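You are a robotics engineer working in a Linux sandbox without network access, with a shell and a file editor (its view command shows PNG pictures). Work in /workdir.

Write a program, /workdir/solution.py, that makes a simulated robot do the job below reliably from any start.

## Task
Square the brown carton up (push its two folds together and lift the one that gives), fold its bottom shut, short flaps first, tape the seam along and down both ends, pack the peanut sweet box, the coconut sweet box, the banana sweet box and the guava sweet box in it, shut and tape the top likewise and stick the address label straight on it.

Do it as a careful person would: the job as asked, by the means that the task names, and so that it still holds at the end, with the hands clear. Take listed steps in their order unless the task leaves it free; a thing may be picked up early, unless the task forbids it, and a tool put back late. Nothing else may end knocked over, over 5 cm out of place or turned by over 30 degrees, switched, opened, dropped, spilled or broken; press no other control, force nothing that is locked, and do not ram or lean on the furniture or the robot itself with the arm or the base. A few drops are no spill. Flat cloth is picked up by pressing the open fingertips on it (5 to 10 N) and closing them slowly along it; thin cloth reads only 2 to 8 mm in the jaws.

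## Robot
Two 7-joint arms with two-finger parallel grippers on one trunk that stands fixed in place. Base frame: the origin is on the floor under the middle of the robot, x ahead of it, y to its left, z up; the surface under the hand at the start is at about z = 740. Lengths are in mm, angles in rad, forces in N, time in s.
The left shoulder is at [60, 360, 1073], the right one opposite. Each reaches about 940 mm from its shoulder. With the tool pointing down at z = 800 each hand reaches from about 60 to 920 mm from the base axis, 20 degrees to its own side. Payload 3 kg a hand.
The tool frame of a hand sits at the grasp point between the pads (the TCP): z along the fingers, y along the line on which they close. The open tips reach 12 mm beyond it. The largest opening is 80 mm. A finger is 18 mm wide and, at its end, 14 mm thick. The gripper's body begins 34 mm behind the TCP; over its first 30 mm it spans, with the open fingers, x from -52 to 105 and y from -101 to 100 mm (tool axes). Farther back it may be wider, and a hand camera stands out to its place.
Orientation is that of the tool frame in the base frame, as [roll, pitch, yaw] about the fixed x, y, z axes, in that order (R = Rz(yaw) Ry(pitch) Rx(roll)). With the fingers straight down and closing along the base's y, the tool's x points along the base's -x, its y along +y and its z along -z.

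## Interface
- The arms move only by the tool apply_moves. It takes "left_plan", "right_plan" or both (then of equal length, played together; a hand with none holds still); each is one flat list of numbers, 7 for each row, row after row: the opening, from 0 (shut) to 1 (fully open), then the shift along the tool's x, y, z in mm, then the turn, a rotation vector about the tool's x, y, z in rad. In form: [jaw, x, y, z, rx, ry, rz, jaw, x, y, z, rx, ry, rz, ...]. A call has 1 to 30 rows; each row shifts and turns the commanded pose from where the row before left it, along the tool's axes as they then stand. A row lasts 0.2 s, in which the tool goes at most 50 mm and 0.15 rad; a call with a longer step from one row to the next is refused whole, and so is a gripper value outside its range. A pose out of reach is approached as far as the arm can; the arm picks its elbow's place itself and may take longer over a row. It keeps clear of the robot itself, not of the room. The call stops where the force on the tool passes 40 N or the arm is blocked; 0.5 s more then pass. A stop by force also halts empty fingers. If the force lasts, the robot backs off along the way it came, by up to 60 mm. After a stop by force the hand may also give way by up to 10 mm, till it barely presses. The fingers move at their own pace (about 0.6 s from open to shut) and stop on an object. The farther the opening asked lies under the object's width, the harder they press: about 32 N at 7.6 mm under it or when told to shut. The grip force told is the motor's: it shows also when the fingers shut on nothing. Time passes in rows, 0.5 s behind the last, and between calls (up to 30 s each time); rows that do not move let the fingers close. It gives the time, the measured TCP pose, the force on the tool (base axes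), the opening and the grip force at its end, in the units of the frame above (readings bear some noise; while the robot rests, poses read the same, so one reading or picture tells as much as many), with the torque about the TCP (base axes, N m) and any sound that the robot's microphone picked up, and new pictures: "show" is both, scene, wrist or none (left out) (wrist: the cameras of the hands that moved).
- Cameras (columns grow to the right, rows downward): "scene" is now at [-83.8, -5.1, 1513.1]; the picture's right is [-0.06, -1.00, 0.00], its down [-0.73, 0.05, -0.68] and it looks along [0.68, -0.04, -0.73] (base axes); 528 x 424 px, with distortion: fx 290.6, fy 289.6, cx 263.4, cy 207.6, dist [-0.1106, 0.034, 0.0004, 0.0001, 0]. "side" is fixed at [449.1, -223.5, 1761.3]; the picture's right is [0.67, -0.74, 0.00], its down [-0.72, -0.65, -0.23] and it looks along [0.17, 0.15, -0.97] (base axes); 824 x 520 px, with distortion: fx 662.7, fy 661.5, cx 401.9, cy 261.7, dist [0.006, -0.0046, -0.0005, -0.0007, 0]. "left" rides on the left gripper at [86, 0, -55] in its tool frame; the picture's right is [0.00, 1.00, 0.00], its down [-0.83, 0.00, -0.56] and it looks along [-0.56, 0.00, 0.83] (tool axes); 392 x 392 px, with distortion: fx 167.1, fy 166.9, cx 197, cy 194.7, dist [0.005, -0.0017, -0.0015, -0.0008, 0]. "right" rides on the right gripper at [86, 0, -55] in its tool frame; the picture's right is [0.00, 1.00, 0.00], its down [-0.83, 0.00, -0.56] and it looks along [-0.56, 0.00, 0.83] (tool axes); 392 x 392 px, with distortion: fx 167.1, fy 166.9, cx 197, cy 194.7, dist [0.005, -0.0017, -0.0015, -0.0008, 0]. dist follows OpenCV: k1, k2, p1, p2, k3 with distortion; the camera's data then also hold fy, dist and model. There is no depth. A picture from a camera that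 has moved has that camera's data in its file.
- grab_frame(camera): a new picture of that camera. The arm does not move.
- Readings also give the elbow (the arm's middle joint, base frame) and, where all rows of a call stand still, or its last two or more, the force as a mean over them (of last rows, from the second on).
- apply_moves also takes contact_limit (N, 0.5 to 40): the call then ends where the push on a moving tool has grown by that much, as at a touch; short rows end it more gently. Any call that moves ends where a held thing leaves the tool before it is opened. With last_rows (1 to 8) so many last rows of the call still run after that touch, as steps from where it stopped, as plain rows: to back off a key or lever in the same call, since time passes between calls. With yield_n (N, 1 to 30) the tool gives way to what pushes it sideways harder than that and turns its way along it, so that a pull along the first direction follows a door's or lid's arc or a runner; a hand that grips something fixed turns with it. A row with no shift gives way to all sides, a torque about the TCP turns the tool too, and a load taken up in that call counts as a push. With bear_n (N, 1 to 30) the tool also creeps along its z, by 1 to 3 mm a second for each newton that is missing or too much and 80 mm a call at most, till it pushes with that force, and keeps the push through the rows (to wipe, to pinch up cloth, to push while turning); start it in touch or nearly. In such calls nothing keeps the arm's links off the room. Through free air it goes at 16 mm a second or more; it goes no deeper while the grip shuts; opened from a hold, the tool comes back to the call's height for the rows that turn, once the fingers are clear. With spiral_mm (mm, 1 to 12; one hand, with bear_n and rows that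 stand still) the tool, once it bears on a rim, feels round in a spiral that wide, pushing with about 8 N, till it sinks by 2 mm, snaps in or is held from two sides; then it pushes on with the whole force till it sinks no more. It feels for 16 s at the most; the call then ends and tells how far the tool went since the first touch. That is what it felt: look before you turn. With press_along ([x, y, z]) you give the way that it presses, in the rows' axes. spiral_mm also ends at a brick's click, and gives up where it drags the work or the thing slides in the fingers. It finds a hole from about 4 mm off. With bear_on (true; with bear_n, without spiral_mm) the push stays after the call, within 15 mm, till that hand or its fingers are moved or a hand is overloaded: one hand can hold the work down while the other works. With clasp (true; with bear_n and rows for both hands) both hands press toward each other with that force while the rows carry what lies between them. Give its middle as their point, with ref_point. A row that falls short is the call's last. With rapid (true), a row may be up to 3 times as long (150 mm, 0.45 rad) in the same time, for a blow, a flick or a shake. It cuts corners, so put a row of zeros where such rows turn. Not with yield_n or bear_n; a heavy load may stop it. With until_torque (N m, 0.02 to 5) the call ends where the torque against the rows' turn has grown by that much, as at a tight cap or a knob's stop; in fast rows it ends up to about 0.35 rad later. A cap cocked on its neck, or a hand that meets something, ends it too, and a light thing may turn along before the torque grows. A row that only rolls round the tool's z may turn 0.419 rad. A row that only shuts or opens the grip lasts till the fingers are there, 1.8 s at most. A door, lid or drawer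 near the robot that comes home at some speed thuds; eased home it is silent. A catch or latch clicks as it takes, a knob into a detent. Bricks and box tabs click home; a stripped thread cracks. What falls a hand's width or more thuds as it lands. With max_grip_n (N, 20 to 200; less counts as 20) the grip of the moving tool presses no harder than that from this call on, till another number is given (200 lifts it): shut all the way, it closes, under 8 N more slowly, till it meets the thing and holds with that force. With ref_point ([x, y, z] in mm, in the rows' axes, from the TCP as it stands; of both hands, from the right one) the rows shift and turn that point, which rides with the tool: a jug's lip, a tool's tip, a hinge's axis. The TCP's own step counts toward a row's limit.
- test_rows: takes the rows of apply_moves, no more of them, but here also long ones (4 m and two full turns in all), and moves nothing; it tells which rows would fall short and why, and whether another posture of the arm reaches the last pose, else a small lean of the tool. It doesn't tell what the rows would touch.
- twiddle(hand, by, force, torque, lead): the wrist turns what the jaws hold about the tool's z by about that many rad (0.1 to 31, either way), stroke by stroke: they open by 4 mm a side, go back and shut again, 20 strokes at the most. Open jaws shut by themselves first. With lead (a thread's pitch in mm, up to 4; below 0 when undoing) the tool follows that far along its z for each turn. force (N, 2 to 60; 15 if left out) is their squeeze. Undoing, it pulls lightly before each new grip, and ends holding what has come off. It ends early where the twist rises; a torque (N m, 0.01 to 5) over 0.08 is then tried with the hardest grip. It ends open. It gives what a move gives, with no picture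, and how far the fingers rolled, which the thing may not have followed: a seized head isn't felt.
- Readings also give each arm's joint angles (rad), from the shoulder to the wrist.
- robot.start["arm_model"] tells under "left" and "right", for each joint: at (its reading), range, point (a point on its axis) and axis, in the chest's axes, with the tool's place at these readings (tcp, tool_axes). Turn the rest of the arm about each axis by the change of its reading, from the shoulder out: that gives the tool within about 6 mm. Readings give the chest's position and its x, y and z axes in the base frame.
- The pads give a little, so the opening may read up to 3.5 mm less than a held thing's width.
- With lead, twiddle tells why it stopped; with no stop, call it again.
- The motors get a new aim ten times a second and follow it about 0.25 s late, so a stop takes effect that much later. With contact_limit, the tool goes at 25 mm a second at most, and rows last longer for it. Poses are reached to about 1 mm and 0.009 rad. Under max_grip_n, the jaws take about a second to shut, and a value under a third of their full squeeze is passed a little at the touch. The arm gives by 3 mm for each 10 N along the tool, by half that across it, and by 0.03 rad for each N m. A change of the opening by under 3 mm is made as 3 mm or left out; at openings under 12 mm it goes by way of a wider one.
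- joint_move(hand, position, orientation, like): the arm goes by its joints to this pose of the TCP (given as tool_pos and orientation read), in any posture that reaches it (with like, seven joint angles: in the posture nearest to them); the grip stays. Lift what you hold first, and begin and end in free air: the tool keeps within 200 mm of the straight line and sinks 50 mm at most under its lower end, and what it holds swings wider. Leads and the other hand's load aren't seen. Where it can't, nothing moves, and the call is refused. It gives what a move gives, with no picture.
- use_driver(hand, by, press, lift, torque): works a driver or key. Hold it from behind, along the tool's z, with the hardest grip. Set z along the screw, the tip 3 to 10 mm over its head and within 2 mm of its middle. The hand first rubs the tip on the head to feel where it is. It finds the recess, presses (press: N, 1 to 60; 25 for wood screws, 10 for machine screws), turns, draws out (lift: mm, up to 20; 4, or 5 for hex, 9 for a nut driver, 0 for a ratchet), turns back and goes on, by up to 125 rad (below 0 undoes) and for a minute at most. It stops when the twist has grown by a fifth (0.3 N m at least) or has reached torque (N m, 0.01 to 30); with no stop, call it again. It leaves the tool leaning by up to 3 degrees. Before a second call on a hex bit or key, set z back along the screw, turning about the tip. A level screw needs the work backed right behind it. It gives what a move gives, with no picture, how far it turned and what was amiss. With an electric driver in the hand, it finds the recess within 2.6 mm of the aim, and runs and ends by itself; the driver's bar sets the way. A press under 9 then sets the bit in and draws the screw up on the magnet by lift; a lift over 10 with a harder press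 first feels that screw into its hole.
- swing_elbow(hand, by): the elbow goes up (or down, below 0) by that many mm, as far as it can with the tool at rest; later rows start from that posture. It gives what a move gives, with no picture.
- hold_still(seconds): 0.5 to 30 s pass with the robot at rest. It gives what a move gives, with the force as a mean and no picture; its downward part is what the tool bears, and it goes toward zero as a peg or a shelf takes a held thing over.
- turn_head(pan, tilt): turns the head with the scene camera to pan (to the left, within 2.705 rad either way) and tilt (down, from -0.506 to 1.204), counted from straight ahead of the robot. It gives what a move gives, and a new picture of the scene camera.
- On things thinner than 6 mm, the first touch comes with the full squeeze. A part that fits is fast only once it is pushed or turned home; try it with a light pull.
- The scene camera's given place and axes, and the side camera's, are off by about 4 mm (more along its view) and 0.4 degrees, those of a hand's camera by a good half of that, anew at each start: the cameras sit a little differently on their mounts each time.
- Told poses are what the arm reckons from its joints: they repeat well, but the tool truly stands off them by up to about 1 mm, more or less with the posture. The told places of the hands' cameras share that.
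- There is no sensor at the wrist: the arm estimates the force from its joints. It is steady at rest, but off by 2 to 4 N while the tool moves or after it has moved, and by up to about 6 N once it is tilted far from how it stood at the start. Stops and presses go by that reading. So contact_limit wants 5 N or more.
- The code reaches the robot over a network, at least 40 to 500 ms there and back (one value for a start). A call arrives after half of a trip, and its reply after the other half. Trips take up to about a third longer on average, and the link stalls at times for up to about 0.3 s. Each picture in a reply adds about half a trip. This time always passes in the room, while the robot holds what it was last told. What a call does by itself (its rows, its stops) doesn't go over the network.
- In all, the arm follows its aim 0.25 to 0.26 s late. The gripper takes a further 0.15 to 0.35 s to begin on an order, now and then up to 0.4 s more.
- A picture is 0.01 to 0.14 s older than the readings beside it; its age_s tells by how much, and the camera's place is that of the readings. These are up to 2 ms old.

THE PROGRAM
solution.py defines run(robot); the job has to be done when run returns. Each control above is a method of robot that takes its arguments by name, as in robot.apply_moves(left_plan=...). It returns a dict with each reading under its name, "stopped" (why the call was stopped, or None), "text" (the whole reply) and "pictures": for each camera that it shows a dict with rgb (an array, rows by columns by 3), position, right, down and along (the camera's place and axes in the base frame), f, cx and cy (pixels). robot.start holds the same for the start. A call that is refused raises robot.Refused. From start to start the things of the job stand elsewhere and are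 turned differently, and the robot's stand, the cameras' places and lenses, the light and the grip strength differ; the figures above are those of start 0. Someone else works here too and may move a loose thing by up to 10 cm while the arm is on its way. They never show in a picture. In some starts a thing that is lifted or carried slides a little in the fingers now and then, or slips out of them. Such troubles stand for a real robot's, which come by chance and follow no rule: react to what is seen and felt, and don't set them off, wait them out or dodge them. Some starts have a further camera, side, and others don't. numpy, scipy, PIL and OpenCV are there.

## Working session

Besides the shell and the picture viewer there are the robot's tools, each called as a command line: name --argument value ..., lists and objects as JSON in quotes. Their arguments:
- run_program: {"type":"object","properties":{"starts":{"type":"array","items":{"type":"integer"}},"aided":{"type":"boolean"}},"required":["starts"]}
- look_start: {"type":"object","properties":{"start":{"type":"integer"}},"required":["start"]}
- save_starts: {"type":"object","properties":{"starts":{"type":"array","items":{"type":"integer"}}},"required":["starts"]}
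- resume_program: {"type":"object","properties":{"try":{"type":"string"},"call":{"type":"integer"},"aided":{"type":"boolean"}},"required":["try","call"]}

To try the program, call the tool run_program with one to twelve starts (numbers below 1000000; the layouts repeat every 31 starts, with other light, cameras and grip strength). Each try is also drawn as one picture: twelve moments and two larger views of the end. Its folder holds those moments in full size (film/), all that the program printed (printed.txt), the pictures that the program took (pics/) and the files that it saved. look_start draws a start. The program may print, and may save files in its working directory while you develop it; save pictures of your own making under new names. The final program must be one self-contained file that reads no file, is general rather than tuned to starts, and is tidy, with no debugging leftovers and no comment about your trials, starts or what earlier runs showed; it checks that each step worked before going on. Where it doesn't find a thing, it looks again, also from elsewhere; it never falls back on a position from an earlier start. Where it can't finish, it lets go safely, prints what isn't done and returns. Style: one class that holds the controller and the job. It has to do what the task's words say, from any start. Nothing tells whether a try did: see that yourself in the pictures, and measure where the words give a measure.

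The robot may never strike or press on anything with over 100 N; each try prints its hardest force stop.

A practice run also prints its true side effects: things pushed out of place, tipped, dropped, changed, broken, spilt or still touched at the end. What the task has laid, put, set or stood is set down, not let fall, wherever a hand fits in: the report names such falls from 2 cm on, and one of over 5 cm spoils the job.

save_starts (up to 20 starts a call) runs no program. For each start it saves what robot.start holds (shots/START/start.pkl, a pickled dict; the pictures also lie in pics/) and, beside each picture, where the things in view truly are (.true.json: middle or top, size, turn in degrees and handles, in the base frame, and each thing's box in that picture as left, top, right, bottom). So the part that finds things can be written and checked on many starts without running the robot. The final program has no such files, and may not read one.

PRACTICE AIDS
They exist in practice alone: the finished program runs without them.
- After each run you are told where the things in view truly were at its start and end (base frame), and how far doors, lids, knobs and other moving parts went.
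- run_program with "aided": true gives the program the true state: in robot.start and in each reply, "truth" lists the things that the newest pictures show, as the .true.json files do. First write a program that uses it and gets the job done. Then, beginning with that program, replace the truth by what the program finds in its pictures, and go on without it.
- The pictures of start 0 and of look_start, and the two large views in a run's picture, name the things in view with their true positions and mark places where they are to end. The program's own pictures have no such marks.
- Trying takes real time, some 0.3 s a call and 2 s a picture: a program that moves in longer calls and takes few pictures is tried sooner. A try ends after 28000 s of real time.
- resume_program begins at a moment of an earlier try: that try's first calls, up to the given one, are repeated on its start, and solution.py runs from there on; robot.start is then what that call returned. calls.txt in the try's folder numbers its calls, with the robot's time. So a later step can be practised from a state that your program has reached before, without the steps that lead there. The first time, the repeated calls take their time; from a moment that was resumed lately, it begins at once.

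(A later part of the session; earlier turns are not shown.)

run_program --starts '[1,5,6,9,13,16,20,21,24,26,28,30]' --aided true

```text
start 1: the program ran to its end; ended at 13 s after 11 calls; force stops 0; side effects: none; picture: runs/079_start1/film.png
truly, at the start (base frame, mm): peanut sweet box middle [590.0, -40.0, 759.0], turned -87.0 degrees; brown carton inside top [763.0, -187.0, 818.0], turned -179.0 degrees; coconut sweet box middle [552.0, 102.0, 757.0], turned -16.0 degrees; banana sweet box middle [721.0, -27.0, 755.0], turned -173.0 degrees; guava sweet box middle [662.0, 116.0, 758.0], turned 82.0 degrees; address label middle [813.0, 10.0, 815.0], turned -90.0 degrees; brown carton right top flap middle [586.0, -320.0, 744.0], turned to -0.0 degrees (shut 90.0, open 0.0); brown carton back top flap middle [616.0, -323.0, 751.0], turned to 0.0 degrees (shut 90.0, open 0.0); brown carton back wall middle [614.0, -234.0, 751.0], turned to 178.0 degrees (shut 90.0, open 0.0); brown carton right bottom flap middle [582.0, -150.0, 744.0], turned to -0.0 degrees (shut 90.0, open 0.0); brown carton back bottom flap middle [612.0, -146.0, 751.0], turned to 0.0 degrees (shut 90.0, open 0.0); brown carton front top flap middle [766.0, -320.0, 742.0], turned to 0.0 degrees (shut 90.0, open 0.0); brown carton left top flap middle [796.0, -315.0, 748.0], turned to 0.0 degrees (shut 90.0, open 0.0); brown carton left wall middle [794.0, -231.0, 748.0], turned to 2.0 degrees (shut 90.0, open 0.0); brown carton front bottom flap middle [762.0, -142.0, 742.0], turned to 0.0 degrees (shut 90.0, open 0.0); brown carton left bottom flap middle [792.0, -146.0, 748.0], turned to 0.0 degrees (shut 90.0, open 0.0)
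truly, at the end (base frame, mm): peanut sweet box middle [590.0, -40.0, 759.0], turned -87.0 degrees; brown carton inside top [763.0, -187.0, 818.0], turned -179.0 degrees; coconut sweet box middle [552.0, 102.0, 757.0], turned -16.0 degrees; banana sweet box middle [721.0, -27.0, 755.0], turned -173.0 degrees; guava sweet box middle [662.0, 116.0, 758.0], turned 82.0 degrees; address label middle [813.0, 10.0, 815.0], turned -90.0 degrees; brown carton back wall middle [614.0, -234.0, 751.0], turned to 178.0 degrees (shut 90.0, open 0.0); brown carton back top flap middle [616.0, -323.0, 751.0], turned to 0.0 degrees (shut 90.0, open 0.0); brown carton left wall middle [794.0, -231.0, 748.0], turned to 2.0 degrees (shut 90.0, open 0.0); brown carton front top flap middle [766.0, -320.0, 742.0], turned to 0.0 degrees (shut 90.0, open 0.0); brown carton left top flap middle [796.0, -315.0, 748.0], turned to 0.0 degrees (shut 90.0, open 0.0); brown carton back bottom flap middle [612.0, -146.0, 751.0], turned to 0.0 degrees (shut 90.0, open 0.0); brown carton front bottom flap middle [762.0, -142.0, 742.0], turned to 0.0 degrees (shut 90.0, open 0.0); brown carton left bottom flap middle [792.0, -146.0, 748.0], turned to 0.0 degrees (shut 90.0, open 0.0); label feeder middle [846.0, 10.0, 777.0], turned -90.0 degrees
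truly, parts that move: brown carton right top flap turns from 90 (shut) to 0 (open) degrees: -0 at the start, -0 to -0 on the way, -0 at the end; brown carton back top flap turns from 90 (shut) to 0 (open) degrees: 0 at the start, 0 to 0 on the way, 0 at the end; brown carton back wall turns from 90 (shut) to 0 (open) degrees: 178 at the start, 178 to 178 on the way, 178 at the end; brown carton right bottom flap turns from 90 (shut) to 0 (open) degrees: -0 at the start, -0 to -0 on the way, -0 at the end; brown carton back bottom flap turns from 90 (shut) to 0 (open) degrees: 0 at the start, 0 to 0 on the way, 0 at the end; brown carton front top flap turns from 90 (shut) to 0 (open) degrees: 0 at the start, 0 to 0 on the way, 0 at the end; brown carton left top flap turns from 90 (shut) to 0 (open) degrees: 0 at the start, 0 to 0 on the way, 0 at the end; brown carton left wall turns from 90 (shut) to 0 (open) degrees: 2 at the start, 2 to 2 on the way, 2 at the end

start 5: the program ran to its end; ended at 14 s after 11 calls; force stops 0; side effects: none; picture: runs/079_start5/film.png
truly, at the start (base frame, mm): peanut sweet box middle [513.0, -55.0, 759.0], turned 126.0 degrees; brown carton inside top [656.0, -224.0, 818.0], turned -109.0 degrees; coconut sweet box middle [555.0, 179.0, 757.0], turned 104.0 degrees; banana sweet box middle [702.0, 153.0, 755.0], turned -32.0 degrees; guava sweet box middle [544.0, 74.0, 758.0], turned -177.0 degrees; address label middle [656.0, -42.0, 815.0], turned -76.0 degrees; brown carton back bottom flap middle [564.0, -351.0, 751.0], turned to 0.0 degrees (shut 90.0, open 0.0); label feeder middle [688.0, -34.0, 777.0], turned -76.0 degrees; brown carton front bottom flap middle [614.0, -210.0, 742.0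], turned to 0.0 degrees (shut 90.0, open 0.0); brown carton back wall middle [648.0, -381.0, 751.0], turned to 178.0 degrees (shut 90.0, open 0.0); brown carton left bottom flap middle [627.0, -183.0, 748.0], turned to 0.0 degrees (shut 90.0, open 0.0); brown carton left wall middle [708.0, -211.0, 748.0], turned to 2.0 degrees (shut 90.0, open 0.0); brown carton back top flap middle [732.0, -410.0, 751.0], turned to 0.0 degrees (shut 90.0, open 0.0); brown carton front top flap middle [781.0, -269.0, 742.0], turned to 0.0 degrees (shut 90.0, open 0.0); brown carton left top flap middle [788.0, -239.0, 748.0], turned to 0.0 degrees (shut 90.0, open 0.0)
truly, at the end (base frame, mm): peanut sweet box middle [513.0, -55.0, 759.0], turned 126.0 degrees; brown carton inside top [656.0, -224.0, 818.0], turned -109.0 degrees; coconut sweet box middle [555.0, 179.0, 757.0], turned 104.0 degrees; banana sweet box middle [702.0, 153.0, 755.0], turned -32.0 degrees; guava sweet box middle [544.0, 74.0, 758.0], turned -177.0 degrees; address label middle [656.0, -42.0, 815.0], turned -76.0 degrees; brown carton left wall middle [708.0, -211.0, 748.0], turned to 2.0 degrees (shut 90.0, open 0.0); brown carton left bottom flap middle [627.0, -183.0, 748.0], turned to 0.0 degrees (shut 90.0, open 0.0); brown carton front bottom flap middle [614.0, -210.0, 742.0], turned to 0.0 degrees (shut 90.0, open 0.0); brown carton left top flap middle [788.0, -239.0, 748.0], turned to 0.0 degrees (shut 90.0, open 0.0); brown carton back wall middle [648.0, -381.0, 751.0], turned to 178.0 degrees (shut 90.0, open 0.0); brown carton front top flap middle [781.0, -269.0, 742.0], turned to 0.0 degrees (shut 90.0, open 0.0); brown carton back bottom flap middle [564.0, -351.0, 751.0], turned to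 0.0 degrees (shut 90.0, open 0.0); brown carton back top flap middle [732.0, -410.0, 751.0], turned to 0.0 degrees (shut 90.0, open 0.0); label feeder middle [688.0, -34.0, 777.0], turned -76.0 degrees; leaflet middle [988.0, -323.0, 873.0], turned -92.0 degrees
truly, parts that move: brown carton back bottom flap turns from 90 (shut) to 0 (open) degrees: 0 at the start, 0 to 0 on the way, 0 at the end; brown carton front bottom flap turns from 90 (shut) to 0 (open) degrees: 0 at the start, 0 to 0 on the way, 0 at the end; brown carton back wall turns from 90 (shut) to 0 (open) degrees: 178 at the start, 178 to 178 on the way, 178 at the end; brown carton left bottom flap turns from 90 (shut) to 0 (open) degrees: 0 at the start, 0 to 0 on the way, 0 at the end; brown carton left wall turns from 90 (shut) to 0 (open) degrees: 2 at the start, 2 to 2 on the way, 2 at the end; brown carton back top flap turns from 90 (shut) to 0 (open) degrees: 0 at the start, 0 to 0 on the way, 0 at the end; brown carton front top flap turns from 90 (shut) to 0 (open) degrees: 0 at the start, 0 to 0 on the way, 0 at the end; brown carton left top flap turns from 90 (shut) to 0 (open) degrees: 0 at the start, 0 to 0 on the way, 0 at the end

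start 6: the program ran to its end; ended at 16 s after 11 calls; force stops 0; side effects: none; picture: runs/079_start6/film.png
truly, at the start (base frame, mm): peanut sweet box middle [636.0, 150.0, 759.0], turned 90.0 degrees; brown carton inside top [718.0, -132.0, 818.0], turned -108.0 degrees; coconut sweet box middle [626.0, 294.0, 757.0], turned 125.0 degrees; banana sweet box middle [717.0, 56.0, 755.0], turned -163.0 degrees; guava sweet box middle [863.0, 96.0, 758.0], turned 143.0 degrees; address label middle [778.0, 274.0, 815.0], turned -83.0 degrees; brown carton back bottom flap middle [629.0, -261.0, 751.0], turned to 0.0 degrees (shut 90.0, open 0.0); brown carton back wall middle [714.0, -288.0, 751.0], turned to 178.0 degrees (shut 90.0, open 0.0); brown carton front bottom flap middle [676.0, -118.0, 742.0], turned to 0.0 degrees (shut 90.0, open 0.0); brown carton left bottom flap middle [690.0, -91.0, 748.0], turned to 0.0 degrees (shut 90.0, open 0.0); label feeder middle [810.0, 278.0, 777.0], turned -83.0 degrees; brown carton back top flap middle [798.0, -316.0, 751.0], turned to 0.0 degrees (shut 90.0, open 0.0); brown carton left wall middle [770.0, -117.0, 748.0], turned to 2.0 degrees (shut 90.0, open 0.0); brown carton front top flap middle [845.0, -174.0, 742.0], turned to 0.0 degrees (shut 90.0, open 0.0); brown carton left top flap middle [851.0, -144.0, 748.0], turned to 0.0 degrees (shut 90.0, open 0.0)
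truly, at the end (base frame, mm): brown carton middle [761.0, -146.0, 742.0], turned -108.0 degrees; peanut sweet box middle [636.0, 150.0, 759.0], turned 90.0 degrees; brown carton inside top [718.0, -132.0, 818.0], turned -108.0 degrees; coconut sweet box middle [626.0, 294.0, 757.0], turned 125.0 degrees; banana sweet box middle [717.0, 56.0, 755.0], turned -163.0 degrees; guava sweet box middle [863.0, 96.0, 758.0], turned 143.0 degrees; address label middle [778.0, 274.0, 815.0], turned -83.0 degrees; label feeder middle [810.0, 278.0, 777.0], turned -83.0 degrees; brown carton back wall middle [714.0, -288.0, 751.0], turned to 178.0 degrees (shut 90.0, open 0.0); brown carton back bottom flap middle [629.0, -261.0, 751.0], turned to 0.0 degrees (shut 90.0, open 0.0); brown carton back top flap middle [798.0, -316.0, 751.0], turned to 0.0 degrees (shut 90.0, open 0.0); brown carton front bottom flap middle [676.0, -118.0, 742.0], turned to 0.0 degrees (shut 90.0, open 0.0); brown carton left wall middle [770.0, -117.0, 748.0], turned to 2.0 degrees (shut 90.0, open 0.0); brown carton left bottom flap middle [690.0, -91.0, 748.0], turned to 0.0 degrees (shut 90.0, open 0.0); brown carton front top flap middle [845.0, -174.0, 742.0], turned to 0.0 degrees (shut 90.0, open 0.0); brown carton left top flap middle [851.0, -144.0, 748.0], turned to 0.0 degrees (shut 90.0, open 0.0)
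truly, parts that move: brown carton back bottom flap turns from 90 (shut) to 0 (open) degrees: 0 at the start, 0 to 0 on the way, 0 at the end; brown carton back wall turns from 90 (shut) to 0 (open) degrees: 178 at the start, 178 to 178 on the way, 178 at the end; brown carton front bottom flap turns from 90 (shut) to 0 (open) degrees: 0 at the start, 0 to 0 on the way, 0 at the end; brown carton left bottom flap turns from 90 (shut) to 0 (open) degrees: 0 at the start, 0 to 0 on the way, 0 at the end; brown carton back top flap turns from 90 (shut) to 0 (open) degrees: 0 at the start, 0 to 0 on the way, 0 at the end; brown carton left wall turns from 90 (shut) to 0 (open) degrees: 2 at the start, 2 to 2 on the way, 2 at the end; brown carton front top flap turns from 90 (shut) to 0 (open) degrees: 0 at the start, 0 to 0 on the way, 0 at the end; brown carton left top flap turns from 90 (shut) to 0 (open) degrees: 0 at the start, 0 to 0 on the way, 0 at the end

start 9: the program ran to its end; ended at 17 s after 11 calls; force stops 0; side effects: none; picture: runs/079_start9/film.png
truly, at the start (base frame, mm): brown carton middle [722.0, -158.0, 742.0], turned -102.0 degrees; peanut sweet box middle [641.0, 124.0, 759.0], turned -42.0 degrees; brown carton inside top [678.0, -149.0, 818.0], turned -102.0 degrees; coconut sweet box middle [639.0, 281.0, 757.0], turned -62.0 degrees; banana sweet box middle [756.0, 76.0, 755.0], turned -40.0 degrees; guava sweet box middle [764.0, 301.0, 758.0], turned 107.0 degrees; address label middle [871.0, 105.0, 815.0], turned -110.0 degrees; brown carton back bottom flap middle [604.0, -286.0, 751.0], turned to 0.0 degrees (shut 90.0, open 0.0); brown carton back wall middle [691.0, -305.0, 751.0], turned to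 178.0 degrees (shut 90.0, open 0.0); brown carton back top flap middle [778.0, -323.0, 751.0], turned to 0.0 degrees (shut 90.0, open 0.0); brown carton front bottom flap middle [635.0, -140.0, 742.0], turned to 0.0 degrees (shut 90.0, open 0.0); brown carton left bottom flap middle [645.0, -111.0, 748.0], turned to 0.0 degrees (shut 90.0, open 0.0); brown carton left wall middle [728.0, -128.0, 748.0], turned to 2.0 degrees (shut 90.0, open 0.0); brown carton front top flap middle [809.0, -176.0, 742.0], turned to 0.0 degrees (shut 90.0, open 0.0); brown carton left top flap middle [811.0, -146.0, 748.0], turned to 0.0 degrees (shut 90.0, open 0.0); red tape gun middle [864.0, -450.0, 769.0], turned 5.0 degrees
truly, at the end (base frame, mm): brown carton middle [722.0, -158.0, 742.0], turned -102.0 degrees; peanut sweet box middle [641.0, 124.0, 759.0], turned -42.0 degrees; brown carton inside top [678.0, -149.0, 818.0], turned -102.0 degrees; coconut sweet box middle [639.0, 281.0, 757.0], turned -62.0 degrees; banana sweet box middle [756.0, 76.0, 755.0], turned -40.0 degrees; guava sweet box middle [764.0, 301.0, 758.0], turned 107.0 degrees; address label middle [871.0, 105.0, 815.0], turned -110.0 degrees; brown carton back wall middle [691.0, -305.0, 751.0], turned to 178.0 degrees (shut 90.0, open 0.0); brown carton back bottom flap middle [604.0, -286.0, 751.0], turned to 0.0 degrees (shut 90.0, open 0.0); brown carton back top flap middle [778.0, -323.0, 751.0], turned to 0.0 degrees (shut 90.0, open 0.0); brown carton left wall middle [728.0, -128.0, 748.0], turned to 2.0 degrees (shut 90.0, open 0.0); brown carton front bottom flap middle [635.0, -140.0, 742.0], turned to 0.0 degrees (shut 90.0, open 0.0); brown carton left bottom flap middle [645.0, -111.0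, 748.0], turned to 0.0 degrees (shut 90.0, open 0.0); brown carton front top flap middle [809.0, -176.0, 742.0], turned to 0.0 degrees (shut 90.0, open 0.0); brown carton left top flap middle [811.0, -146.0, 748.0], turned to 0.0 degrees (shut 90.0, open 0.0); red tape gun middle [864.0, -450.0, 769.0], turned 5.0 degrees
truly, parts that move: brown carton back bottom flap turns from 90 (shut) to 0 (open) degrees: 0 at the start, 0 to 0 on the way, 0 at the end; brown carton back wall turns from 90 (shut) to 0 (open) degrees: 178 at the start, 178 to 178 on the way, 178 at the end; brown carton back top flap turns from 90 (shut) to 0 (open) degrees: 0 at the start, 0 to 0 on the way, 0 at the end; brown carton front bottom flap turns from 90 (shut) to 0 (open) degrees: 0 at the start, 0 to 0 on the way, 0 at the end; brown carton left bottom flap turns from 90 (shut) to 0 (open) degrees: 0 at the start, 0 to 0 on the way, 0 at the end; brown carton left wall turns from 90 (shut) to 0 (open) degrees: 2 at the start, 2 to 2 on the way, 2 at the end; brown carton front top flap turns from 90 (shut) to 0 (open) degrees: 0 at the start, 0 to 0 on the way, 0 at the end; brown carton left top flap turns from 90 (shut) to 0 (open) degrees: 0 at the start, 0 to 0 on the way, 0 at the end

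start 13: the program ran to its end; ended at 13 s after 11 calls; force stops 0; side effects: none; picture: runs/079_start13/film.png
truly, at the start (base frame, mm): brown carton middle [668.0, -212.0, 742.0], turned -80.0 degrees; peanut sweet box middle [534.0, -74.0, 759.0], turned -76.0 degrees; brown carton inside top [624.0, -220.0, 818.0], turned -80.0 degrees; coconut sweet box middle [662.0, 155.0, 757.0], turned -173.0 degrees; banana sweet box middle [542.0, 63.0, 755.0], turned 11.0 degrees; guava sweet box middle [646.0, -16.0, 758.0], turned 105.0 degrees; address label middle [748.0, 11.0, 815.0], turned -72.0 degrees; brown carton back bottom flap middle [607.0, -375.0, 751.0], turned to 0.0 degrees (shut 90.0, open 0.0); brown carton front bottom flap middle [580.0, -227.0, 742.0], turned to 0.0 degrees (shut 90.0, open 0.0); brown carton left bottom flap middle [579.0, -197.0, 748.0], turned to 0.0 degrees (shut 90.0, open 0.0); brown carton back wall middle [694.0, -359.0, 751.0], turned to 178.0 degrees (shut 90.0, open 0.0); label feeder middle [780.0, 21.0, 777.0], turned -72.0 degrees; brown carton left wall middle [663.0, -182.0, 748.0], turned to 2.0 degrees (shut 90.0, open 0.0); brown carton back top flap middle [782.0, -344.0, 751.0], turned to 0.0 degrees (shut 90.0, open 0.0); brown carton front top flap middle [755.0, -196.0, 742.0], turned to 0.0 degrees (shut 90.0, open 0.0); brown carton left top flap middle [746.0, -167.0, 748.0], turned to 0.0 degrees (shut 90.0, open 0.0)
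truly, at the end (base frame, mm): peanut sweet box middle [534.0, -74.0, 759.0], turned -76.0 degrees; brown carton inside top [624.0, -220.0, 818.0], turned -80.0 degrees; coconut sweet box middle [662.0, 155.0, 757.0], turned -173.0 degrees; banana sweet box middle [542.0, 63.0, 755.0], turned 11.0 degrees; guava sweet box middle [646.0, -16.0, 758.0], turned 105.0 degrees; address label middle [748.0, 11.0, 815.0], turned -72.0 degrees; brown carton left wall middle [663.0, -182.0, 748.0], turned to 2.0 degrees (shut 90.0, open 0.0); brown carton back wall middle [694.0, -359.0, 751.0], turned to 178.0 degrees (shut 90.0, open 0.0); brown carton left top flap middle [746.0, -167.0, 748.0], turned to 0.0 degrees (shut 90.0, open 0.0); brown carton front top flap middle [755.0, -196.0, 742.0], turned to 0.0 degrees (shut 90.0, open 0.0); brown carton left bottom flap middle [579.0, -197.0, 748.0], turned to 0.0 degrees (shut 90.0, open 0.0); brown carton front bottom flap middle [580.0, -227.0, 742.0], turned to 0.0 degrees (shut 90.0, open 0.0); brown carton back top flap middle [782.0, -344.0, 751.0], turned to 0.0 degrees (shut 90.0, open 0.0); brown carton back bottom flap middle [607.0, -375.0, 751.0], turned to 0.0 degrees (shut 90.0, open 0.0); leaflet middle [989.0, -366.0, 873.0], turned -75.0 degrees; label feeder middle [780.0, 21.0, 777.0], turned -72.0 degrees
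truly, parts that move: brown carton back bottom flap turns from 90 (shut) to 0 (open) degrees: 0 at the start, 0 to 0 on the way, 0 at the end; brown carton front bottom flap turns from 90 (shut) to 0 (open) degrees: 0 at the start, 0 to 0 on the way, 0 at the end; brown carton left bottom flap turns from 90 (shut) to 0 (open) degrees: 0 at the start, 0 to 0 on the way, 0 at the end; brown carton back wall turns from 90 (shut) to 0 (open) degrees: 178 at the start, 178 to 178 on the way, 178 at the end; brown carton left wall turns from 90 (shut) to 0 (open) degrees: 2 at the start, 2 to 2 on the way, 2 at the end; brown carton back top flap turns from 90 (shut) to 0 (open) degrees: 0 at the start, 0 to 0 on the way, 0 at the end; brown carton front top flap turns from 90 (shut) to 0 (open) degrees: 0 at the start, 0 to 0 on the way, 0 at the end; brown carton left top flap turns from 90 (shut) to 0 (open) degrees: 0 at the start, 0 to 0 on the way, 0 at the end

start 16: the program ran to its end; ended at 14 s after 11 calls; force stops 0; side effects: none; picture: runs/079_start16/film.png
truly, at the start (base frame, mm): brown carton middle [580.0, -289.0, 742.0], turned -57.0 degrees; peanut sweet box middle [530.0, -75.0, 759.0], turned 4.0 degrees; brown carton inside top [542.0, -313.0, 818.0], turned -57.0 degrees; coconut sweet box middle [583.0, 214.0, 757.0], turned 8.0 degrees; banana sweet box middle [673.0, -6.0, 755.0], turned -75.0 degrees; guava sweet box middle [744.0, 109.0, 758.0], turned 111.0 degrees; address label middle [825.0, -103.0, 815.0], turned -62.0 degrees; brown carton left bottom flap middle [492.0, -309.0, 748.0], turned to 0.0 degrees (shut 90.0, open 0.0); brown carton front bottom flap middle [505.0, -336.0, 742.0], turned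 to 0.0 degrees (shut 90.0, open 0.0); brown carton back bottom flap middle [585.0, -463.0, 751.0], turned to 0.0 degrees (shut 90.0, open 0.0); brown carton left wall middle [564.0, -263.0, 748.0], turned to 2.0 degrees (shut 90.0, open 0.0); brown carton back wall middle [660.0, -415.0, 751.0], turned to 178.0 degrees (shut 90.0, open 0.0); label feeder middle [854.0, -88.0, 777.0], turned -62.0 degrees; brown carton left top flap middle [635.0, -218.0, 748.0], turned to 0.0 degrees (shut 90.0, open 0.0); brown carton front top flap middle [655.0, -241.0, 742.0], turned to 0.0 degrees (shut 90.0, open 0.0); brown carton back top flap middle [735.0, -367.0, 751.0], turned to 0.0 degrees (shut 90.0, open 0.0)
truly, at the end (base frame, mm): peanut sweet box middle [530.0, -75.0, 759.0], turned 4.0 degrees; brown carton inside top [542.0, -313.0, 818.0], turned -57.0 degrees; coconut sweet box middle [583.0, 214.0, 757.0], turned 8.0 degrees; banana sweet box middle [673.0, -6.0, 755.0], turned -75.0 degrees; guava sweet box middle [744.0, 109.0, 758.0], turned 111.0 degrees; address label middle [825.0, -103.0, 815.0], turned -62.0 degrees; brown carton left top flap middle [635.0, -218.0, 748.0], turned to 0.0 degrees (shut 90.0, open 0.0); brown carton front top flap middle [655.0, -241.0, 742.0], turned to 0.0 degrees (shut 90.0, open 0.0); brown carton back top flap middle [735.0, -367.0, 751.0], turned to 0.0 degrees (shut 90.0, open 0.0); brown carton left wall middle [564.0, -263.0, 748.0], turned to 2.0 degrees (shut 90.0, open 0.0); brown carton back wall middle [660.0, -415.0, 751.0], turned to 178.0 degrees (shut 90.0, open 0.0); brown carton left bottom flap middle [492.0, -309.0, 748.0], turned to 0.0 degrees (shut 90.0, open 0.0); brown carton front bottom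 flap middle [505.0, -336.0, 742.0], turned to 0.0 degrees (shut 90.0, open 0.0); label feeder middle [854.0, -88.0, 777.0], turned -62.0 degrees; brown carton back bottom flap middle [585.0, -463.0, 751.0], turned to 0.0 degrees (shut 90.0, open 0.0); leaflet middle [1054.0, -330.0, 873.0], turned -89.0 degrees
truly, parts that move: brown carton left bottom flap turns from 90 (shut) to 0 (open) degrees: 0 at the start, 0 to 0 on the way, 0 at the end; brown carton front bottom flap turns from 90 (shut) to 0 (open) degrees: 0 at the start, 0 to 0 on the way, 0 at the end; brown carton back bottom flap turns from 90 (shut) to 0 (open) degrees: 0 at the start, 0 to 0 on the way, 0 at the end; brown carton left wall turns from 90 (shut) to 0 (open) degrees: 2 at the start, 2 to 2 on the way, 2 at the end; brown carton back wall turns from 90 (shut) to 0 (open) degrees: 178 at the start, 178 to 178 on the way, 178 at the end; brown carton left top flap turns from 90 (shut) to 0 (open) degrees: 0 at the start, 0 to 0 on the way, 0 at the end; brown carton front top flap turns from 90 (shut) to 0 (open) degrees: 0 at the start, 0 to 0 on the way, 0 at the end; brown carton back top flap turns from 90 (shut) to 0 (open) degrees: 0 at the start, 0 to 0 on the way, 0 at the end

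start 20: the program ran to its end; ended at 11 s after 11 calls; force stops 0; side effects: none; picture: runs/079_start20/film.png
truly, at the start (base frame, mm): peanut sweet box middle [642.0, -98.0, 759.0], turned -86.0 degrees; brown carton inside top [657.0, -314.0, 818.0], turned -98.0 degrees; coconut sweet box middle [558.0, 207.0, 757.0], turned 64.0 degrees; banana sweet box middle [528.0, -105.0, 755.0], turned -70.0 degrees; guava sweet box middle [612.0, 55.0, 758.0], turned 163.0 degrees; address label middle [788.0, -42.0, 815.0], turned -85.0 degrees; brown carton left bottom flap middle [621.0, -279.0, 748.0], turned to 0.0 degrees (shut 90.0, open 0.0); brown carton front bottom flap middle [613.0, -308.0, 742.0], turned to 0.0 degrees (shut 90.0, open 0.0); brown carton back bottom flap middle [591.0, -456.0, 751.0], turned to 0.0 degrees (shut 90.0, open 0.0); brown carton right bottom flap middle [591.0, -487.0, 744.0], turned to -0.0 degrees (shut 90.0, open 0.0); brown carton left wall middle [705.0, -291.0, 748.0], turned to 2.0 degrees (shut 90.0, open 0.0); brown carton back wall middle [679.0, -469.0, 751.0], turned to 178.0 degrees (shut 90.0, open 0.0); brown carton left top flap middle [789.0, -303.0, 748.0], turned to 0.0 degrees (shut 90.0, open 0.0); brown carton front top flap middle [789.0, -333.0, 742.0], turned to 0.0 degrees (shut 90.0, open 0.0)
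truly, at the end (base frame, mm): peanut sweet box middle [642.0, -98.0, 759.0], turned -86.0 degrees; brown carton inside top [657.0, -314.0, 818.0], turned -98.0 degrees; coconut sweet box middle [558.0, 207.0, 757.0], turned 64.0 degrees; banana sweet box middle [528.0, -105.0, 755.0], turned -70.0 degrees; guava sweet box middle [612.0, 55.0, 758.0], turned 163.0 degrees; address label middle [788.0, -42.0, 815.0], turned -85.0 degrees; brown carton left wall middle [705.0, -291.0, 748.0], turned to 2.0 degrees (shut 90.0, open 0.0); brown carton left bottom flap middle [621.0, -279.0, 748.0], turned to 0.0 degrees (shut 90.0, open 0.0); brown carton front bottom flap middle [613.0, -308.0, 742.0], turned to 0.0 degrees (shut 90.0, open 0.0); brown carton left top flap middle [789.0, -303.0, 748.0], turned to 0.0 degrees (shut 90.0, open 0.0); brown carton front top flap middle [789.0, -333.0, 742.0], turned to 0.0 degrees (shut 90.0, open 0.0); brown carton back wall middle [679.0, -469.0, 751.0], turned to 178.0 degrees (shut 90.0, open 0.0); brown carton back bottom flap middle [591.0, -456.0, 751.0], turned to 0.0 degrees (shut 90.0, open 0.0); label feeder middle [821.0, -39.0, 777.0], turned -85.0 degrees; brown carton back top flap middle [767.0, -482.0, 751.0], turned to 0.0 degrees (shut 90.0, open 0.0); leaflet middle [1039.0, -288.0, 873.0], turned -86.0 degrees
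truly, parts that move: brown carton left bottom flap turns from 90 (shut) to 0 (open) degrees: 0 at the start, 0 to 0 on the way, 0 at the end; brown carton front bottom flap turns from 90 (shut) to 0 (open) degrees: 0 at the start, 0 to 0 on the way, 0 at the end; brown carton back bottom flap turns from 90 (shut) to 0 (open) degrees: 0 at the start, 0 to 0 on the way, 0 at the end; brown carton right bottom flap turns from 90 (shut) to 0 (open) degrees: -0 at the start, -0 to -0 on the way, -0 at the end; brown carton left wall turns from 90 (shut) to 0 (open) degrees: 2 at the start, 2 to 2 on the way, 2 at the end; brown carton back wall turns from 90 (shut) to 0 (open) degrees: 178 at the start, 178 to 178 on the way, 178 at the end; brown carton left top flap turns from 90 (shut) to 0 (open) degrees: 0 at the start, 0 to 0 on the way, 0 at the end; brown carton front top flap turns from 90 (shut) to 0 (open) degrees: 0 at the start, 0 to 0 on the way, 0 at the end

start 21: the program ran to its end; ended at 9 s after 11 calls; force stops 0; side effects: none; picture: runs/079_start21/film.png
truly, at the start (base frame, mm): brown carton middle [563.0, -313.0, 742.0], turned -25.0 degrees; peanut sweet box middle [594.0, -37.0, 759.0], turned 121.0 degrees; brown carton inside top [544.0, -354.0, 818.0], turned -25.0 degrees; coconut sweet box middle [498.0, 162.0, 757.0], turned -109.0 degrees; banana sweet box middle [452.0, -155.0, 755.0], turned -73.0 degrees; guava sweet box middle [656.0, 189.0, 758.0], turned 141.0 degrees; address label middle [770.0, 45.0, 815.0], turned -61.0 degrees; brown carton left bottom flap middle [500.0, -377.0, 748.0], turned to 0.0 degrees (shut 90.0, open 0.0); brown carton front bottom flap middle [525.0, -394.0,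 742.0], turned to 0.0 degrees (shut 90.0, open 0.0); brown carton left wall middle [536.0, -300.0, 748.0], turned to 2.0 degrees (shut 90.0, open 0.0); brown carton left top flap middle [572.0, -223.0, 748.0], turned to 0.0 degrees (shut 90.0, open 0.0); brown carton back bottom flap middle [661.0, -457.0, 751.0], turned to 0.0 degrees (shut 90.0, open 0.0); brown carton front top flap middle [601.0, -233.0, 742.0], turned to 0.0 degrees (shut 90.0, open 0.0); brown carton back wall middle [699.0, -377.0, 751.0], turned to 178.0 degrees (shut 90.0, open 0.0); brown carton back top flap middle [737.0, -297.0, 751.0], turned to 0.0 degrees (shut 90.0, open 0.0); label feeder middle [799.0, 61.0, 777.0], turned -61.0 degrees
truly, at the end (base frame, mm): peanut sweet box middle [594.0, -37.0, 759.0], turned 121.0 degrees; brown carton inside top [544.0, -354.0, 818.0], turned -25.0 degrees; coconut sweet box middle [498.0, 162.0, 757.0], turned -109.0 degrees; banana sweet box middle [452.0, -155.0, 755.0], turned -73.0 degrees; guava sweet box middle [656.0, 189.0, 758.0], turned 141.0 degrees; address label middle [770.0, 45.0, 815.0], turned -61.0 degrees; brown carton back top flap middle [737.0, -297.0, 751.0], turned to 0.0 degrees (shut 90.0, open 0.0); brown carton front top flap middle [601.0, -233.0, 742.0], turned to 0.0 degrees (shut 90.0, open 0.0); brown carton back wall middle [699.0, -377.0, 751.0], turned to 178.0 degrees (shut 90.0, open 0.0); brown carton left top flap middle [572.0, -223.0, 748.0], turned to 0.0 degrees (shut 90.0, open 0.0); brown carton left wall middle [536.0, -300.0, 748.0], turned to 2.0 degrees (shut 90.0, open 0.0); brown carton back bottom flap middle [661.0, -457.0, 751.0], turned to 0.0 degrees (shut 90.0, open 0.0); brown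 carton front bottom flap middle [525.0, -394.0, 742.0], turned to 0.0 degrees (shut 90.0, open 0.0); brown carton left bottom flap middle [500.0, -377.0, 748.0], turned to 0.0 degrees (shut 90.0, open 0.0); label feeder middle [799.0, 61.0, 777.0], turned -61.0 degrees; leaflet middle [996.0, -328.0, 873.0], turned -92.0 degrees
truly, parts that move: brown carton left bottom flap turns from 90 (shut) to 0 (open) degrees: 0 at the start, 0 to 0 on the way, 0 at the end; brown carton front bottom flap turns from 90 (shut) to 0 (open) degrees: 0 at the start, 0 to 0 on the way, 0 at the end; brown carton left wall turns from 90 (shut) to 0 (open) degrees: 2 at the start, 2 to 2 on the way, 2 at the end; brown carton left top flap turns from 90 (shut) to 0 (open) degrees: 0 at the start, 0 to 0 on the way, 0 at the end; brown carton back bottom flap turns from 90 (shut) to 0 (open) degrees: 0 at the start, 0 to 0 on the way, 0 at the end; brown carton front top flap turns from 90 (shut) to 0 (open) degrees: 0 at the start, 0 to 0 on the way, 0 at the end; brown carton back wall turns from 90 (shut) to 0 (open) degrees: 178 at the start, 178 to 178 on the way, 178 at the end; brown carton back top flap turns from 90 (shut) to 0 (open) degrees: 0 at the start, 0 to 0 on the way, 0 at the end

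start 24: the program ran to its end; ended at 15 s after 11 calls; force stops 0; side effects: none; picture: runs/079_start24/film.png
truly, at the start (base frame, mm): peanut sweet box middle [352.0, 32.0, 759.0], turned -167.0 degrees; brown carton inside top [426.0, -218.0, 818.0], turned 20.0 degrees; coconut sweet box middle [306.0, 219.0, 757.0], turned -173.0 degrees; banana sweet box middle [416.0, 143.0, 755.0], turned 15.0 degrees; guava sweet box middle [424.0, 241.0, 758.0], turned -140.0 degrees; address label middle [624.0, 111.0, 815.0], turned -83.0 degrees; brown carton back bottom flap middle [582.0, -208.0, 751.0], turned to 0.0 degrees (shut 90.0, open 0.0); brown carton front bottom flap middle [441.0, -260.0, 742.0], turned to 0.0 degrees (shut 90.0, open 0.0); brown carton left bottom flap middle [411.0, -267.0, 748.0], turned to 0.0 degrees (shut 90.0, open 0.0); red tape gun middle [485.0, -483.0, 769.0], turned 24.0 degrees; brown carton back wall middle [551.0, -125.0, 751.0], turned to 178.0 degrees (shut 90.0, open 0.0); label feeder middle [657.0, 116.0, 777.0], turned -83.0 degrees; brown carton left wall middle [382.0, -187.0, 748.0], turned to 2.0 degrees (shut 90.0, open 0.0); brown carton back top flap middle [521.0, -42.0, 751.0], turned to 0.0 degrees (shut 90.0, open 0.0); brown carton front top flap middle [380.0, -93.0, 742.0], turned to 0.0 degrees (shut 90.0, open 0.0); brown carton left top flap middle [353.0, -107.0, 748.0], turned to 0.0 degrees (shut 90.0, open 0.0)
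truly, at the end (base frame, mm): peanut sweet box middle [352.0, 32.0, 759.0], turned -167.0 degrees; brown carton inside top [426.0, -218.0, 818.0], turned 20.0 degrees; coconut sweet box middle [306.0, 219.0, 757.0], turned -173.0 degrees; banana sweet box middle [416.0, 143.0, 755.0], turned 15.0 degrees; guava sweet box middle [424.0, 241.0, 758.0], turned -140.0 degrees; address label middle [624.0, 111.0, 815.0], turned -83.0 degrees; leaflet middle [851.0, -180.0, 873.0], turned -90.0 degrees; brown carton back bottom flap middle [582.0, -208.0, 751.0], turned to 0.0 degrees (shut 90.0, open 0.0); label feeder middle [657.0, 116.0, 777.0], turned -83.0 degrees; brown carton back wall middle [551.0, -125.0, 751.0], turned to 178.0 degrees (shut 90.0, open 0.0); brown carton front bottom flap middle [441.0, -260.0, 742.0], turned to 0.0 degrees (shut 90.0, open 0.0); red tape gun middle [485.0, -483.0, 769.0], turned 24.0 degrees; brown carton back top flap middle [521.0, -42.0, 751.0], turned to 0.0 degrees (shut 90.0, open 0.0); brown carton left bottom flap middle [411.0, -267.0, 748.0], turned to 0.0 degrees (shut 90.0, open 0.0); brown carton left wall middle [382.0, -187.0, 748.0], turned to 2.0 degrees (shut 90.0, open 0.0)
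truly, parts that move: brown carton back bottom flap turns from 90 (shut) to 0 (open) degrees: 0 at the start, 0 to 0 on the way, 0 at the end; brown carton front bottom flap turns from 90 (shut) to 0 (open) degrees: 0 at the start, 0 to 0 on the way, 0 at the end; brown carton left bottom flap turns from 90 (shut) to 0 (open) degrees: 0 at the start, 0 to 0 on the way, 0 at the end; brown carton back wall turns from 90 (shut) to 0 (open) degrees: 178 at the start, 178 to 178 on the way, 178 at the end; brown carton left wall turns from 90 (shut) to 0 (open) degrees: 2 at the start, 2 to 2 on the way, 2 at the end; brown carton back top flap turns from 90 (shut) to 0 (open) degrees: 0 at the start, 0 to 0 on the way, 0 at the end; brown carton front top flap turns from 90 (shut) to 0 (open) degrees: 0 at the start, 0 to 0 on the way, 0 at the end; brown carton left top flap turns from 90 (shut) to 0 (open) degrees: 0 at the start, 0 to 0 on the way, 0 at the end

start 26: the program ran to its end; ended at 12 s after 11 calls; force stops 0; side effects: none; picture: runs/079_start26/film.png
truly, at the start (base frame, mm): brown carton middle [409.0, -249.0, 742.0], turned -101.0 degrees; peanut sweet box middle [334.0, 4.0, 759.0], turned 135.0 degrees; brown carton inside top [365.0, -241.0, 818.0], turned -101.0 degrees; coconut sweet box middle [362.0, 251.0, 757.0], turned 3.0 degrees; banana sweet box middle [500.0, -29.0, 755.0], turned -153.0 degrees; guava sweet box middle [402.0, 109.0, 758.0], turned 1.0 degrees; address label middle [634.0, -29.0, 815.0], turned -72.0 degrees; label feeder middle [665.0, -18.0, 777.0], turned -72.0 degrees; brown carton left top flap middle [498.0, -235.0, 748.0], turned to 0.0 degrees (shut 90.0, open 0.0); brown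 carton front top flap middle [496.0, -265.0, 742.0], turned to 0.0 degrees (shut 90.0, open 0.0); brown carton back top flap middle [469.0, -413.0, 751.0], turned to 0.0 degrees (shut 90.0, open 0.0); brown carton left wall middle [415.0, -219.0, 748.0], turned to 2.0 degrees (shut 90.0, open 0.0); brown carton back wall middle [381.0, -396.0, 751.0], turned to 178.0 degrees (shut 90.0, open 0.0); brown carton left bottom flap middle [331.0, -204.0, 748.0], turned to 0.0 degrees (shut 90.0, open 0.0); brown carton front bottom flap middle [322.0, -233.0, 742.0], turned to 0.0 degrees (shut 90.0, open 0.0); brown carton back bottom flap middle [294.0, -380.0, 751.0], turned to 0.0 degrees (shut 90.0, open 0.0)
truly, at the end (base frame, mm): peanut sweet box middle [334.0, 4.0, 759.0], turned 135.0 degrees; brown carton inside top [365.0, -241.0, 818.0], turned -101.0 degrees; coconut sweet box middle [362.0, 251.0, 757.0], turned 3.0 degrees; banana sweet box middle [500.0, -29.0, 755.0], turned -153.0 degrees; guava sweet box middle [402.0, 109.0, 758.0], turned 1.0 degrees; address label middle [634.0, -29.0, 815.0], turned -72.0 degrees; leaflet middle [842.0, -333.0, 873.0], turned -89.0 degrees; brown carton left top flap middle [498.0, -235.0, 748.0], turned to 0.0 degrees (shut 90.0, open 0.0); brown carton front top flap middle [496.0, -265.0, 742.0], turned to 0.0 degrees (shut 90.0, open 0.0); label feeder middle [665.0, -18.0, 777.0], turned -72.0 degrees; brown carton back top flap middle [469.0, -413.0, 751.0], turned to 0.0 degrees (shut 90.0, open 0.0); brown carton left wall middle [415.0, -219.0, 748.0], turned to 2.0 degrees (shut 90.0, open 0.0)
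truly, parts that move: brown carton left top flap turns from 90 (shut) to 0 (open) degrees: 0 at the start, 0 to 0 on the way, 0 at the end; brown carton front top flap turns from 90 (shut) to 0 (open) degrees: 0 at the start, 0 to 0 on the way, 0 at the end; brown carton back top flap turns from 90 (shut) to 0 (open) degrees: 0 at the start, 0 to 0 on the way, 0 at the end; brown carton left wall turns from 90 (shut) to 0 (open) degrees: 2 at the start, 2 to 2 on the way, 2 at the end; brown carton back wall turns from 90 (shut) to 0 (open) degrees: 178 at the start, 178 to 178 on the way, 178 at the end; brown carton left bottom flap turns from 90 (shut) to 0 (open) degrees: 0 at the start, 0 to 0 on the way, 0 at the end; brown carton front bottom flap turns from 90 (shut) to 0 (open) degrees: 0 at the start, 0 to 0 on the way, 0 at the end; brown carton back bottom flap turns from 90 (shut) to 0 (open) degrees: 0 at the start, 0 to 0 on the way, 0 at the end

start 28: the program ran to its end; ended at 12 s after 11 calls; force stops 0; side effects: none; picture: runs/079_start28/film.png
truly, at the start (base frame, mm): brown carton middle [700.0, -55.0, 742.0], turned -90.0 degrees; peanut sweet box middle [581.0, 97.0, 759.0], turned 94.0 degrees; brown carton inside top [655.0, -55.0, 818.0], turned -90.0 degrees; coconut sweet box middle [579.0, 263.0, 757.0], turned 178.0 degrees; banana sweet box middle [742.0, 343.0, 755.0], turned -61.0 degrees; guava sweet box middle [583.0, 342.0, 758.0], turned 164.0 degrees; address label middle [813.0, 210.0, 815.0], turned -90.0 degrees; brown carton left bottom flap middle [615.0, -25.0, 748.0], turned to 0.0 degrees (shut 90.0, open 0.0); brown carton front bottom flap middle [611.0, -55.0, 742.0], turned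 to 0.0 degrees (shut 90.0, open 0.0); brown carton back bottom flap middle [611.0, -205.0, 751.0], turned to 0.0 degrees (shut 90.0, open 0.0); brown carton left wall middle [700.0, -25.0, 748.0], turned to 2.0 degrees (shut 90.0, open 0.0); brown carton back wall middle [700.0, -205.0, 751.0], turned to 178.0 degrees (shut 90.0, open 0.0); brown carton left top flap middle [785.0, -25.0, 748.0], turned to 0.0 degrees (shut 90.0, open 0.0); brown carton front top flap middle [789.0, -55.0, 742.0], turned to 0.0 degrees (shut 90.0, open 0.0); brown carton back top flap middle [789.0, -205.0, 751.0], turned to 0.0 degrees (shut 90.0, open 0.0)
truly, at the end (base frame, mm): brown carton middle [700.0, -55.0, 742.0], turned -90.0 degrees; peanut sweet box middle [581.0, 97.0, 759.0], turned 94.0 degrees; brown carton inside top [655.0, -55.0, 818.0], turned -90.0 degrees; coconut sweet box middle [579.0, 263.0, 757.0], turned 178.0 degrees; banana sweet box middle [742.0, 343.0, 755.0], turned -61.0 degrees; guava sweet box middle [583.0, 342.0, 758.0], turned 164.0 degrees; address label middle [813.0, 210.0, 815.0], turned -90.0 degrees; brown carton back wall middle [700.0, -205.0, 751.0], turned to 178.0 degrees (shut 90.0, open 0.0); brown carton back bottom flap middle [611.0, -205.0, 751.0], turned to 0.0 degrees (shut 90.0, open 0.0); label feeder middle [846.0, 210.0, 777.0], turned -90.0 degrees; brown carton back top flap middle [789.0, -205.0, 751.0], turned to 0.0 degrees (shut 90.0, open 0.0); red tape gun middle [714.0, -466.0, 769.0], turned 10.0 degrees; brown carton front bottom flap middle [611.0, -55.0, 742.0], turned to 0.0 degrees (shut 90.0, open 0.0); brown carton left wall middle [700.0, -25.0, 748.0], turned to 2.0 degrees (shut 90.0, open 0.0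); brown carton front top flap middle [789.0, -55.0, 742.0], turned to 0.0 degrees (shut 90.0, open 0.0); brown carton left bottom flap middle [615.0, -25.0, 748.0], turned to 0.0 degrees (shut 90.0, open 0.0)
truly, parts that move: brown carton left bottom flap turns from 90 (shut) to 0 (open) degrees: 0 at the start, 0 to 0 on the way, 0 at the end; brown carton front bottom flap turns from 90 (shut) to 0 (open) degrees: 0 at the start, 0 to 0 on the way, 0 at the end; brown carton back bottom flap turns from 90 (shut) to 0 (open) degrees: 0 at the start, 0 to 0 on the way, 0 at the end; brown carton left wall turns from 90 (shut) to 0 (open) degrees: 2 at the start, 2 to 2 on the way, 2 at the end; brown carton back wall turns from 90 (shut) to 0 (open) degrees: 178 at the start, 178 to 178 on the way, 178 at the end; brown carton left top flap turns from 90 (shut) to 0 (open) degrees: 0 at the start, 0 to 0 on the way, 0 at the end; brown carton front top flap turns from 90 (shut) to 0 (open) degrees: 0 at the start, 0 to 0 on the way, 0 at the end; brown carton back top flap turns from 90 (shut) to 0 (open) degrees: 0 at the start, 0 to 0 on the way, 0 at the end

start 30: the program ran to its end; ended at 14 s after 11 calls; force stops 0; side effects: none; picture: runs/079_start30/film.png
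truly, at the start (base frame, mm): peanut sweet box middle [582.0, -19.0, 759.0], turned 9.0 degrees; brown carton inside top [506.0, -299.0, 818.0], turned -59.0 degrees; coconut sweet box middle [535.0, 253.0, 757.0], turned 151.0 degrees; banana sweet box middle [570.0, 78.0, 755.0], turned 63.0 degrees; guava sweet box middle [674.0, 186.0, 758.0], turned 50.0 degrees; address label middle [696.0, 29.0, 815.0], turned -122.0 degrees; brown carton left bottom flap middle [456.0, -294.0, 748.0], turned to 0.0 degrees (shut 90.0, open 0.0); label feeder middle [725.0, 12.0, 777.0], turned -122.0 degrees; brown carton front bottom flap middle [469.0, -322.0, 742.0], turned to 0.0 degrees (shut 90.0, open 0.0); brown carton left wall middle [529.0, -250.0, 748.0], turned to 2.0 degrees (shut 90.0, open 0.0); brown carton back bottom flap middle [547.0, -450.0, 751.0], turned to 0.0 degrees (shut 90.0, open 0.0); brown carton back wall middle [623.0, -404.0, 751.0], turned to 178.0 degrees (shut 90.0, open 0.0); brown carton left top flap middle [601.0, -206.0, 748.0], turned to 0.0 degrees (shut 90.0, open 0.0); brown carton front top flap middle [620.0, -229.0, 742.0], turned to 0.0 degrees (shut 90.0, open 0.0); brown carton back top flap middle [698.0, -357.0, 751.0], turned to 0.0 degrees (shut 90.0, open 0.0); red tape gun middle [603.0, -632.0, 769.0], turned 7.0 degrees
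truly, at the end (base frame, mm): peanut sweet box middle [582.0, -19.0, 759.0], turned 9.0 degrees; brown carton inside top [506.0, -299.0, 818.0], turned -59.0 degrees; coconut sweet box middle [535.0, 253.0, 757.0], turned 151.0 degrees; banana sweet box middle [570.0, 78.0, 755.0], turned 63.0 degrees; guava sweet box middle [674.0, 186.0, 758.0], turned 50.0 degrees; address label middle [696.0, 29.0, 815.0], turned -122.0 degrees; brown carton back top flap middle [698.0, -357.0, 751.0], turned to 0.0 degrees (shut 90.0, open 0.0); brown carton front top flap middle [620.0, -229.0, 742.0], turned to 0.0 degrees (shut 90.0, open 0.0); brown carton left top flap middle [601.0, -206.0, 748.0], turned to 0.0 degrees (shut 90.0, open 0.0); leaflet middle [924.0, -314.0, 873.0], turned -88.0 degrees; brown carton back wall middle [623.0, -404.0, 751.0], turned to 178.0 degrees (shut 90.0, open 0.0); brown carton left wall middle [529.0, -250.0, 748.0], turned to 2.0 degrees (shut 90.0, open 0.0); brown carton left bottom flap middle [456.0, -294.0, 748.0], turned to 0.0 degrees (shut 90.0, open 0.0); brown carton back bottom flap middle [547.0, -450.0, 751.0], turned to 0.0 degrees (shut 90.0, open 0.0); brown carton front bottom flap middle [469.0, -322.0, 742.0], turned to 0.0 degrees (shut 90.0, open 0.0); label feeder middle [725.0, 12.0, 777.0], turned -122.0 degrees
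truly, parts that move: brown carton left bottom flap turns from 90 (shut) to 0 (open) degrees: 0 at the start, 0 to 0 on the way, 0 at the end; brown carton front bottom flap turns from 90 (shut) to 0 (open) degrees: 0 at the start, 0 to 0 on the way, 0 at the end; brown carton left wall turns from 90 (shut) to 0 (open) degrees: 2 at the start, 2 to 2 on the way, 2 at the end; brown carton back bottom flap turns from 90 (shut) to 0 (open) degrees: 0 at the start, 0 to 0 on the way, 0 at the end; brown carton back wall turns from 90 (shut) to 0 (open) degrees: 178 at the start, 178 to 178 on the way, 178 at the end; brown carton left top flap turns from 90 (shut) to 0 (open) degrees: 0 at the start, 0 to 0 on the way, 0 at the end; brown carton front top flap turns from 90 (shut) to 0 (open) degrees: 0 at the start, 0 to 0 on the way, 0 at the end; brown carton back top flap turns from 90 (shut) to 0 (open) degrees: 0 at the start, 0 to 0 on the way, 0 at the end
```

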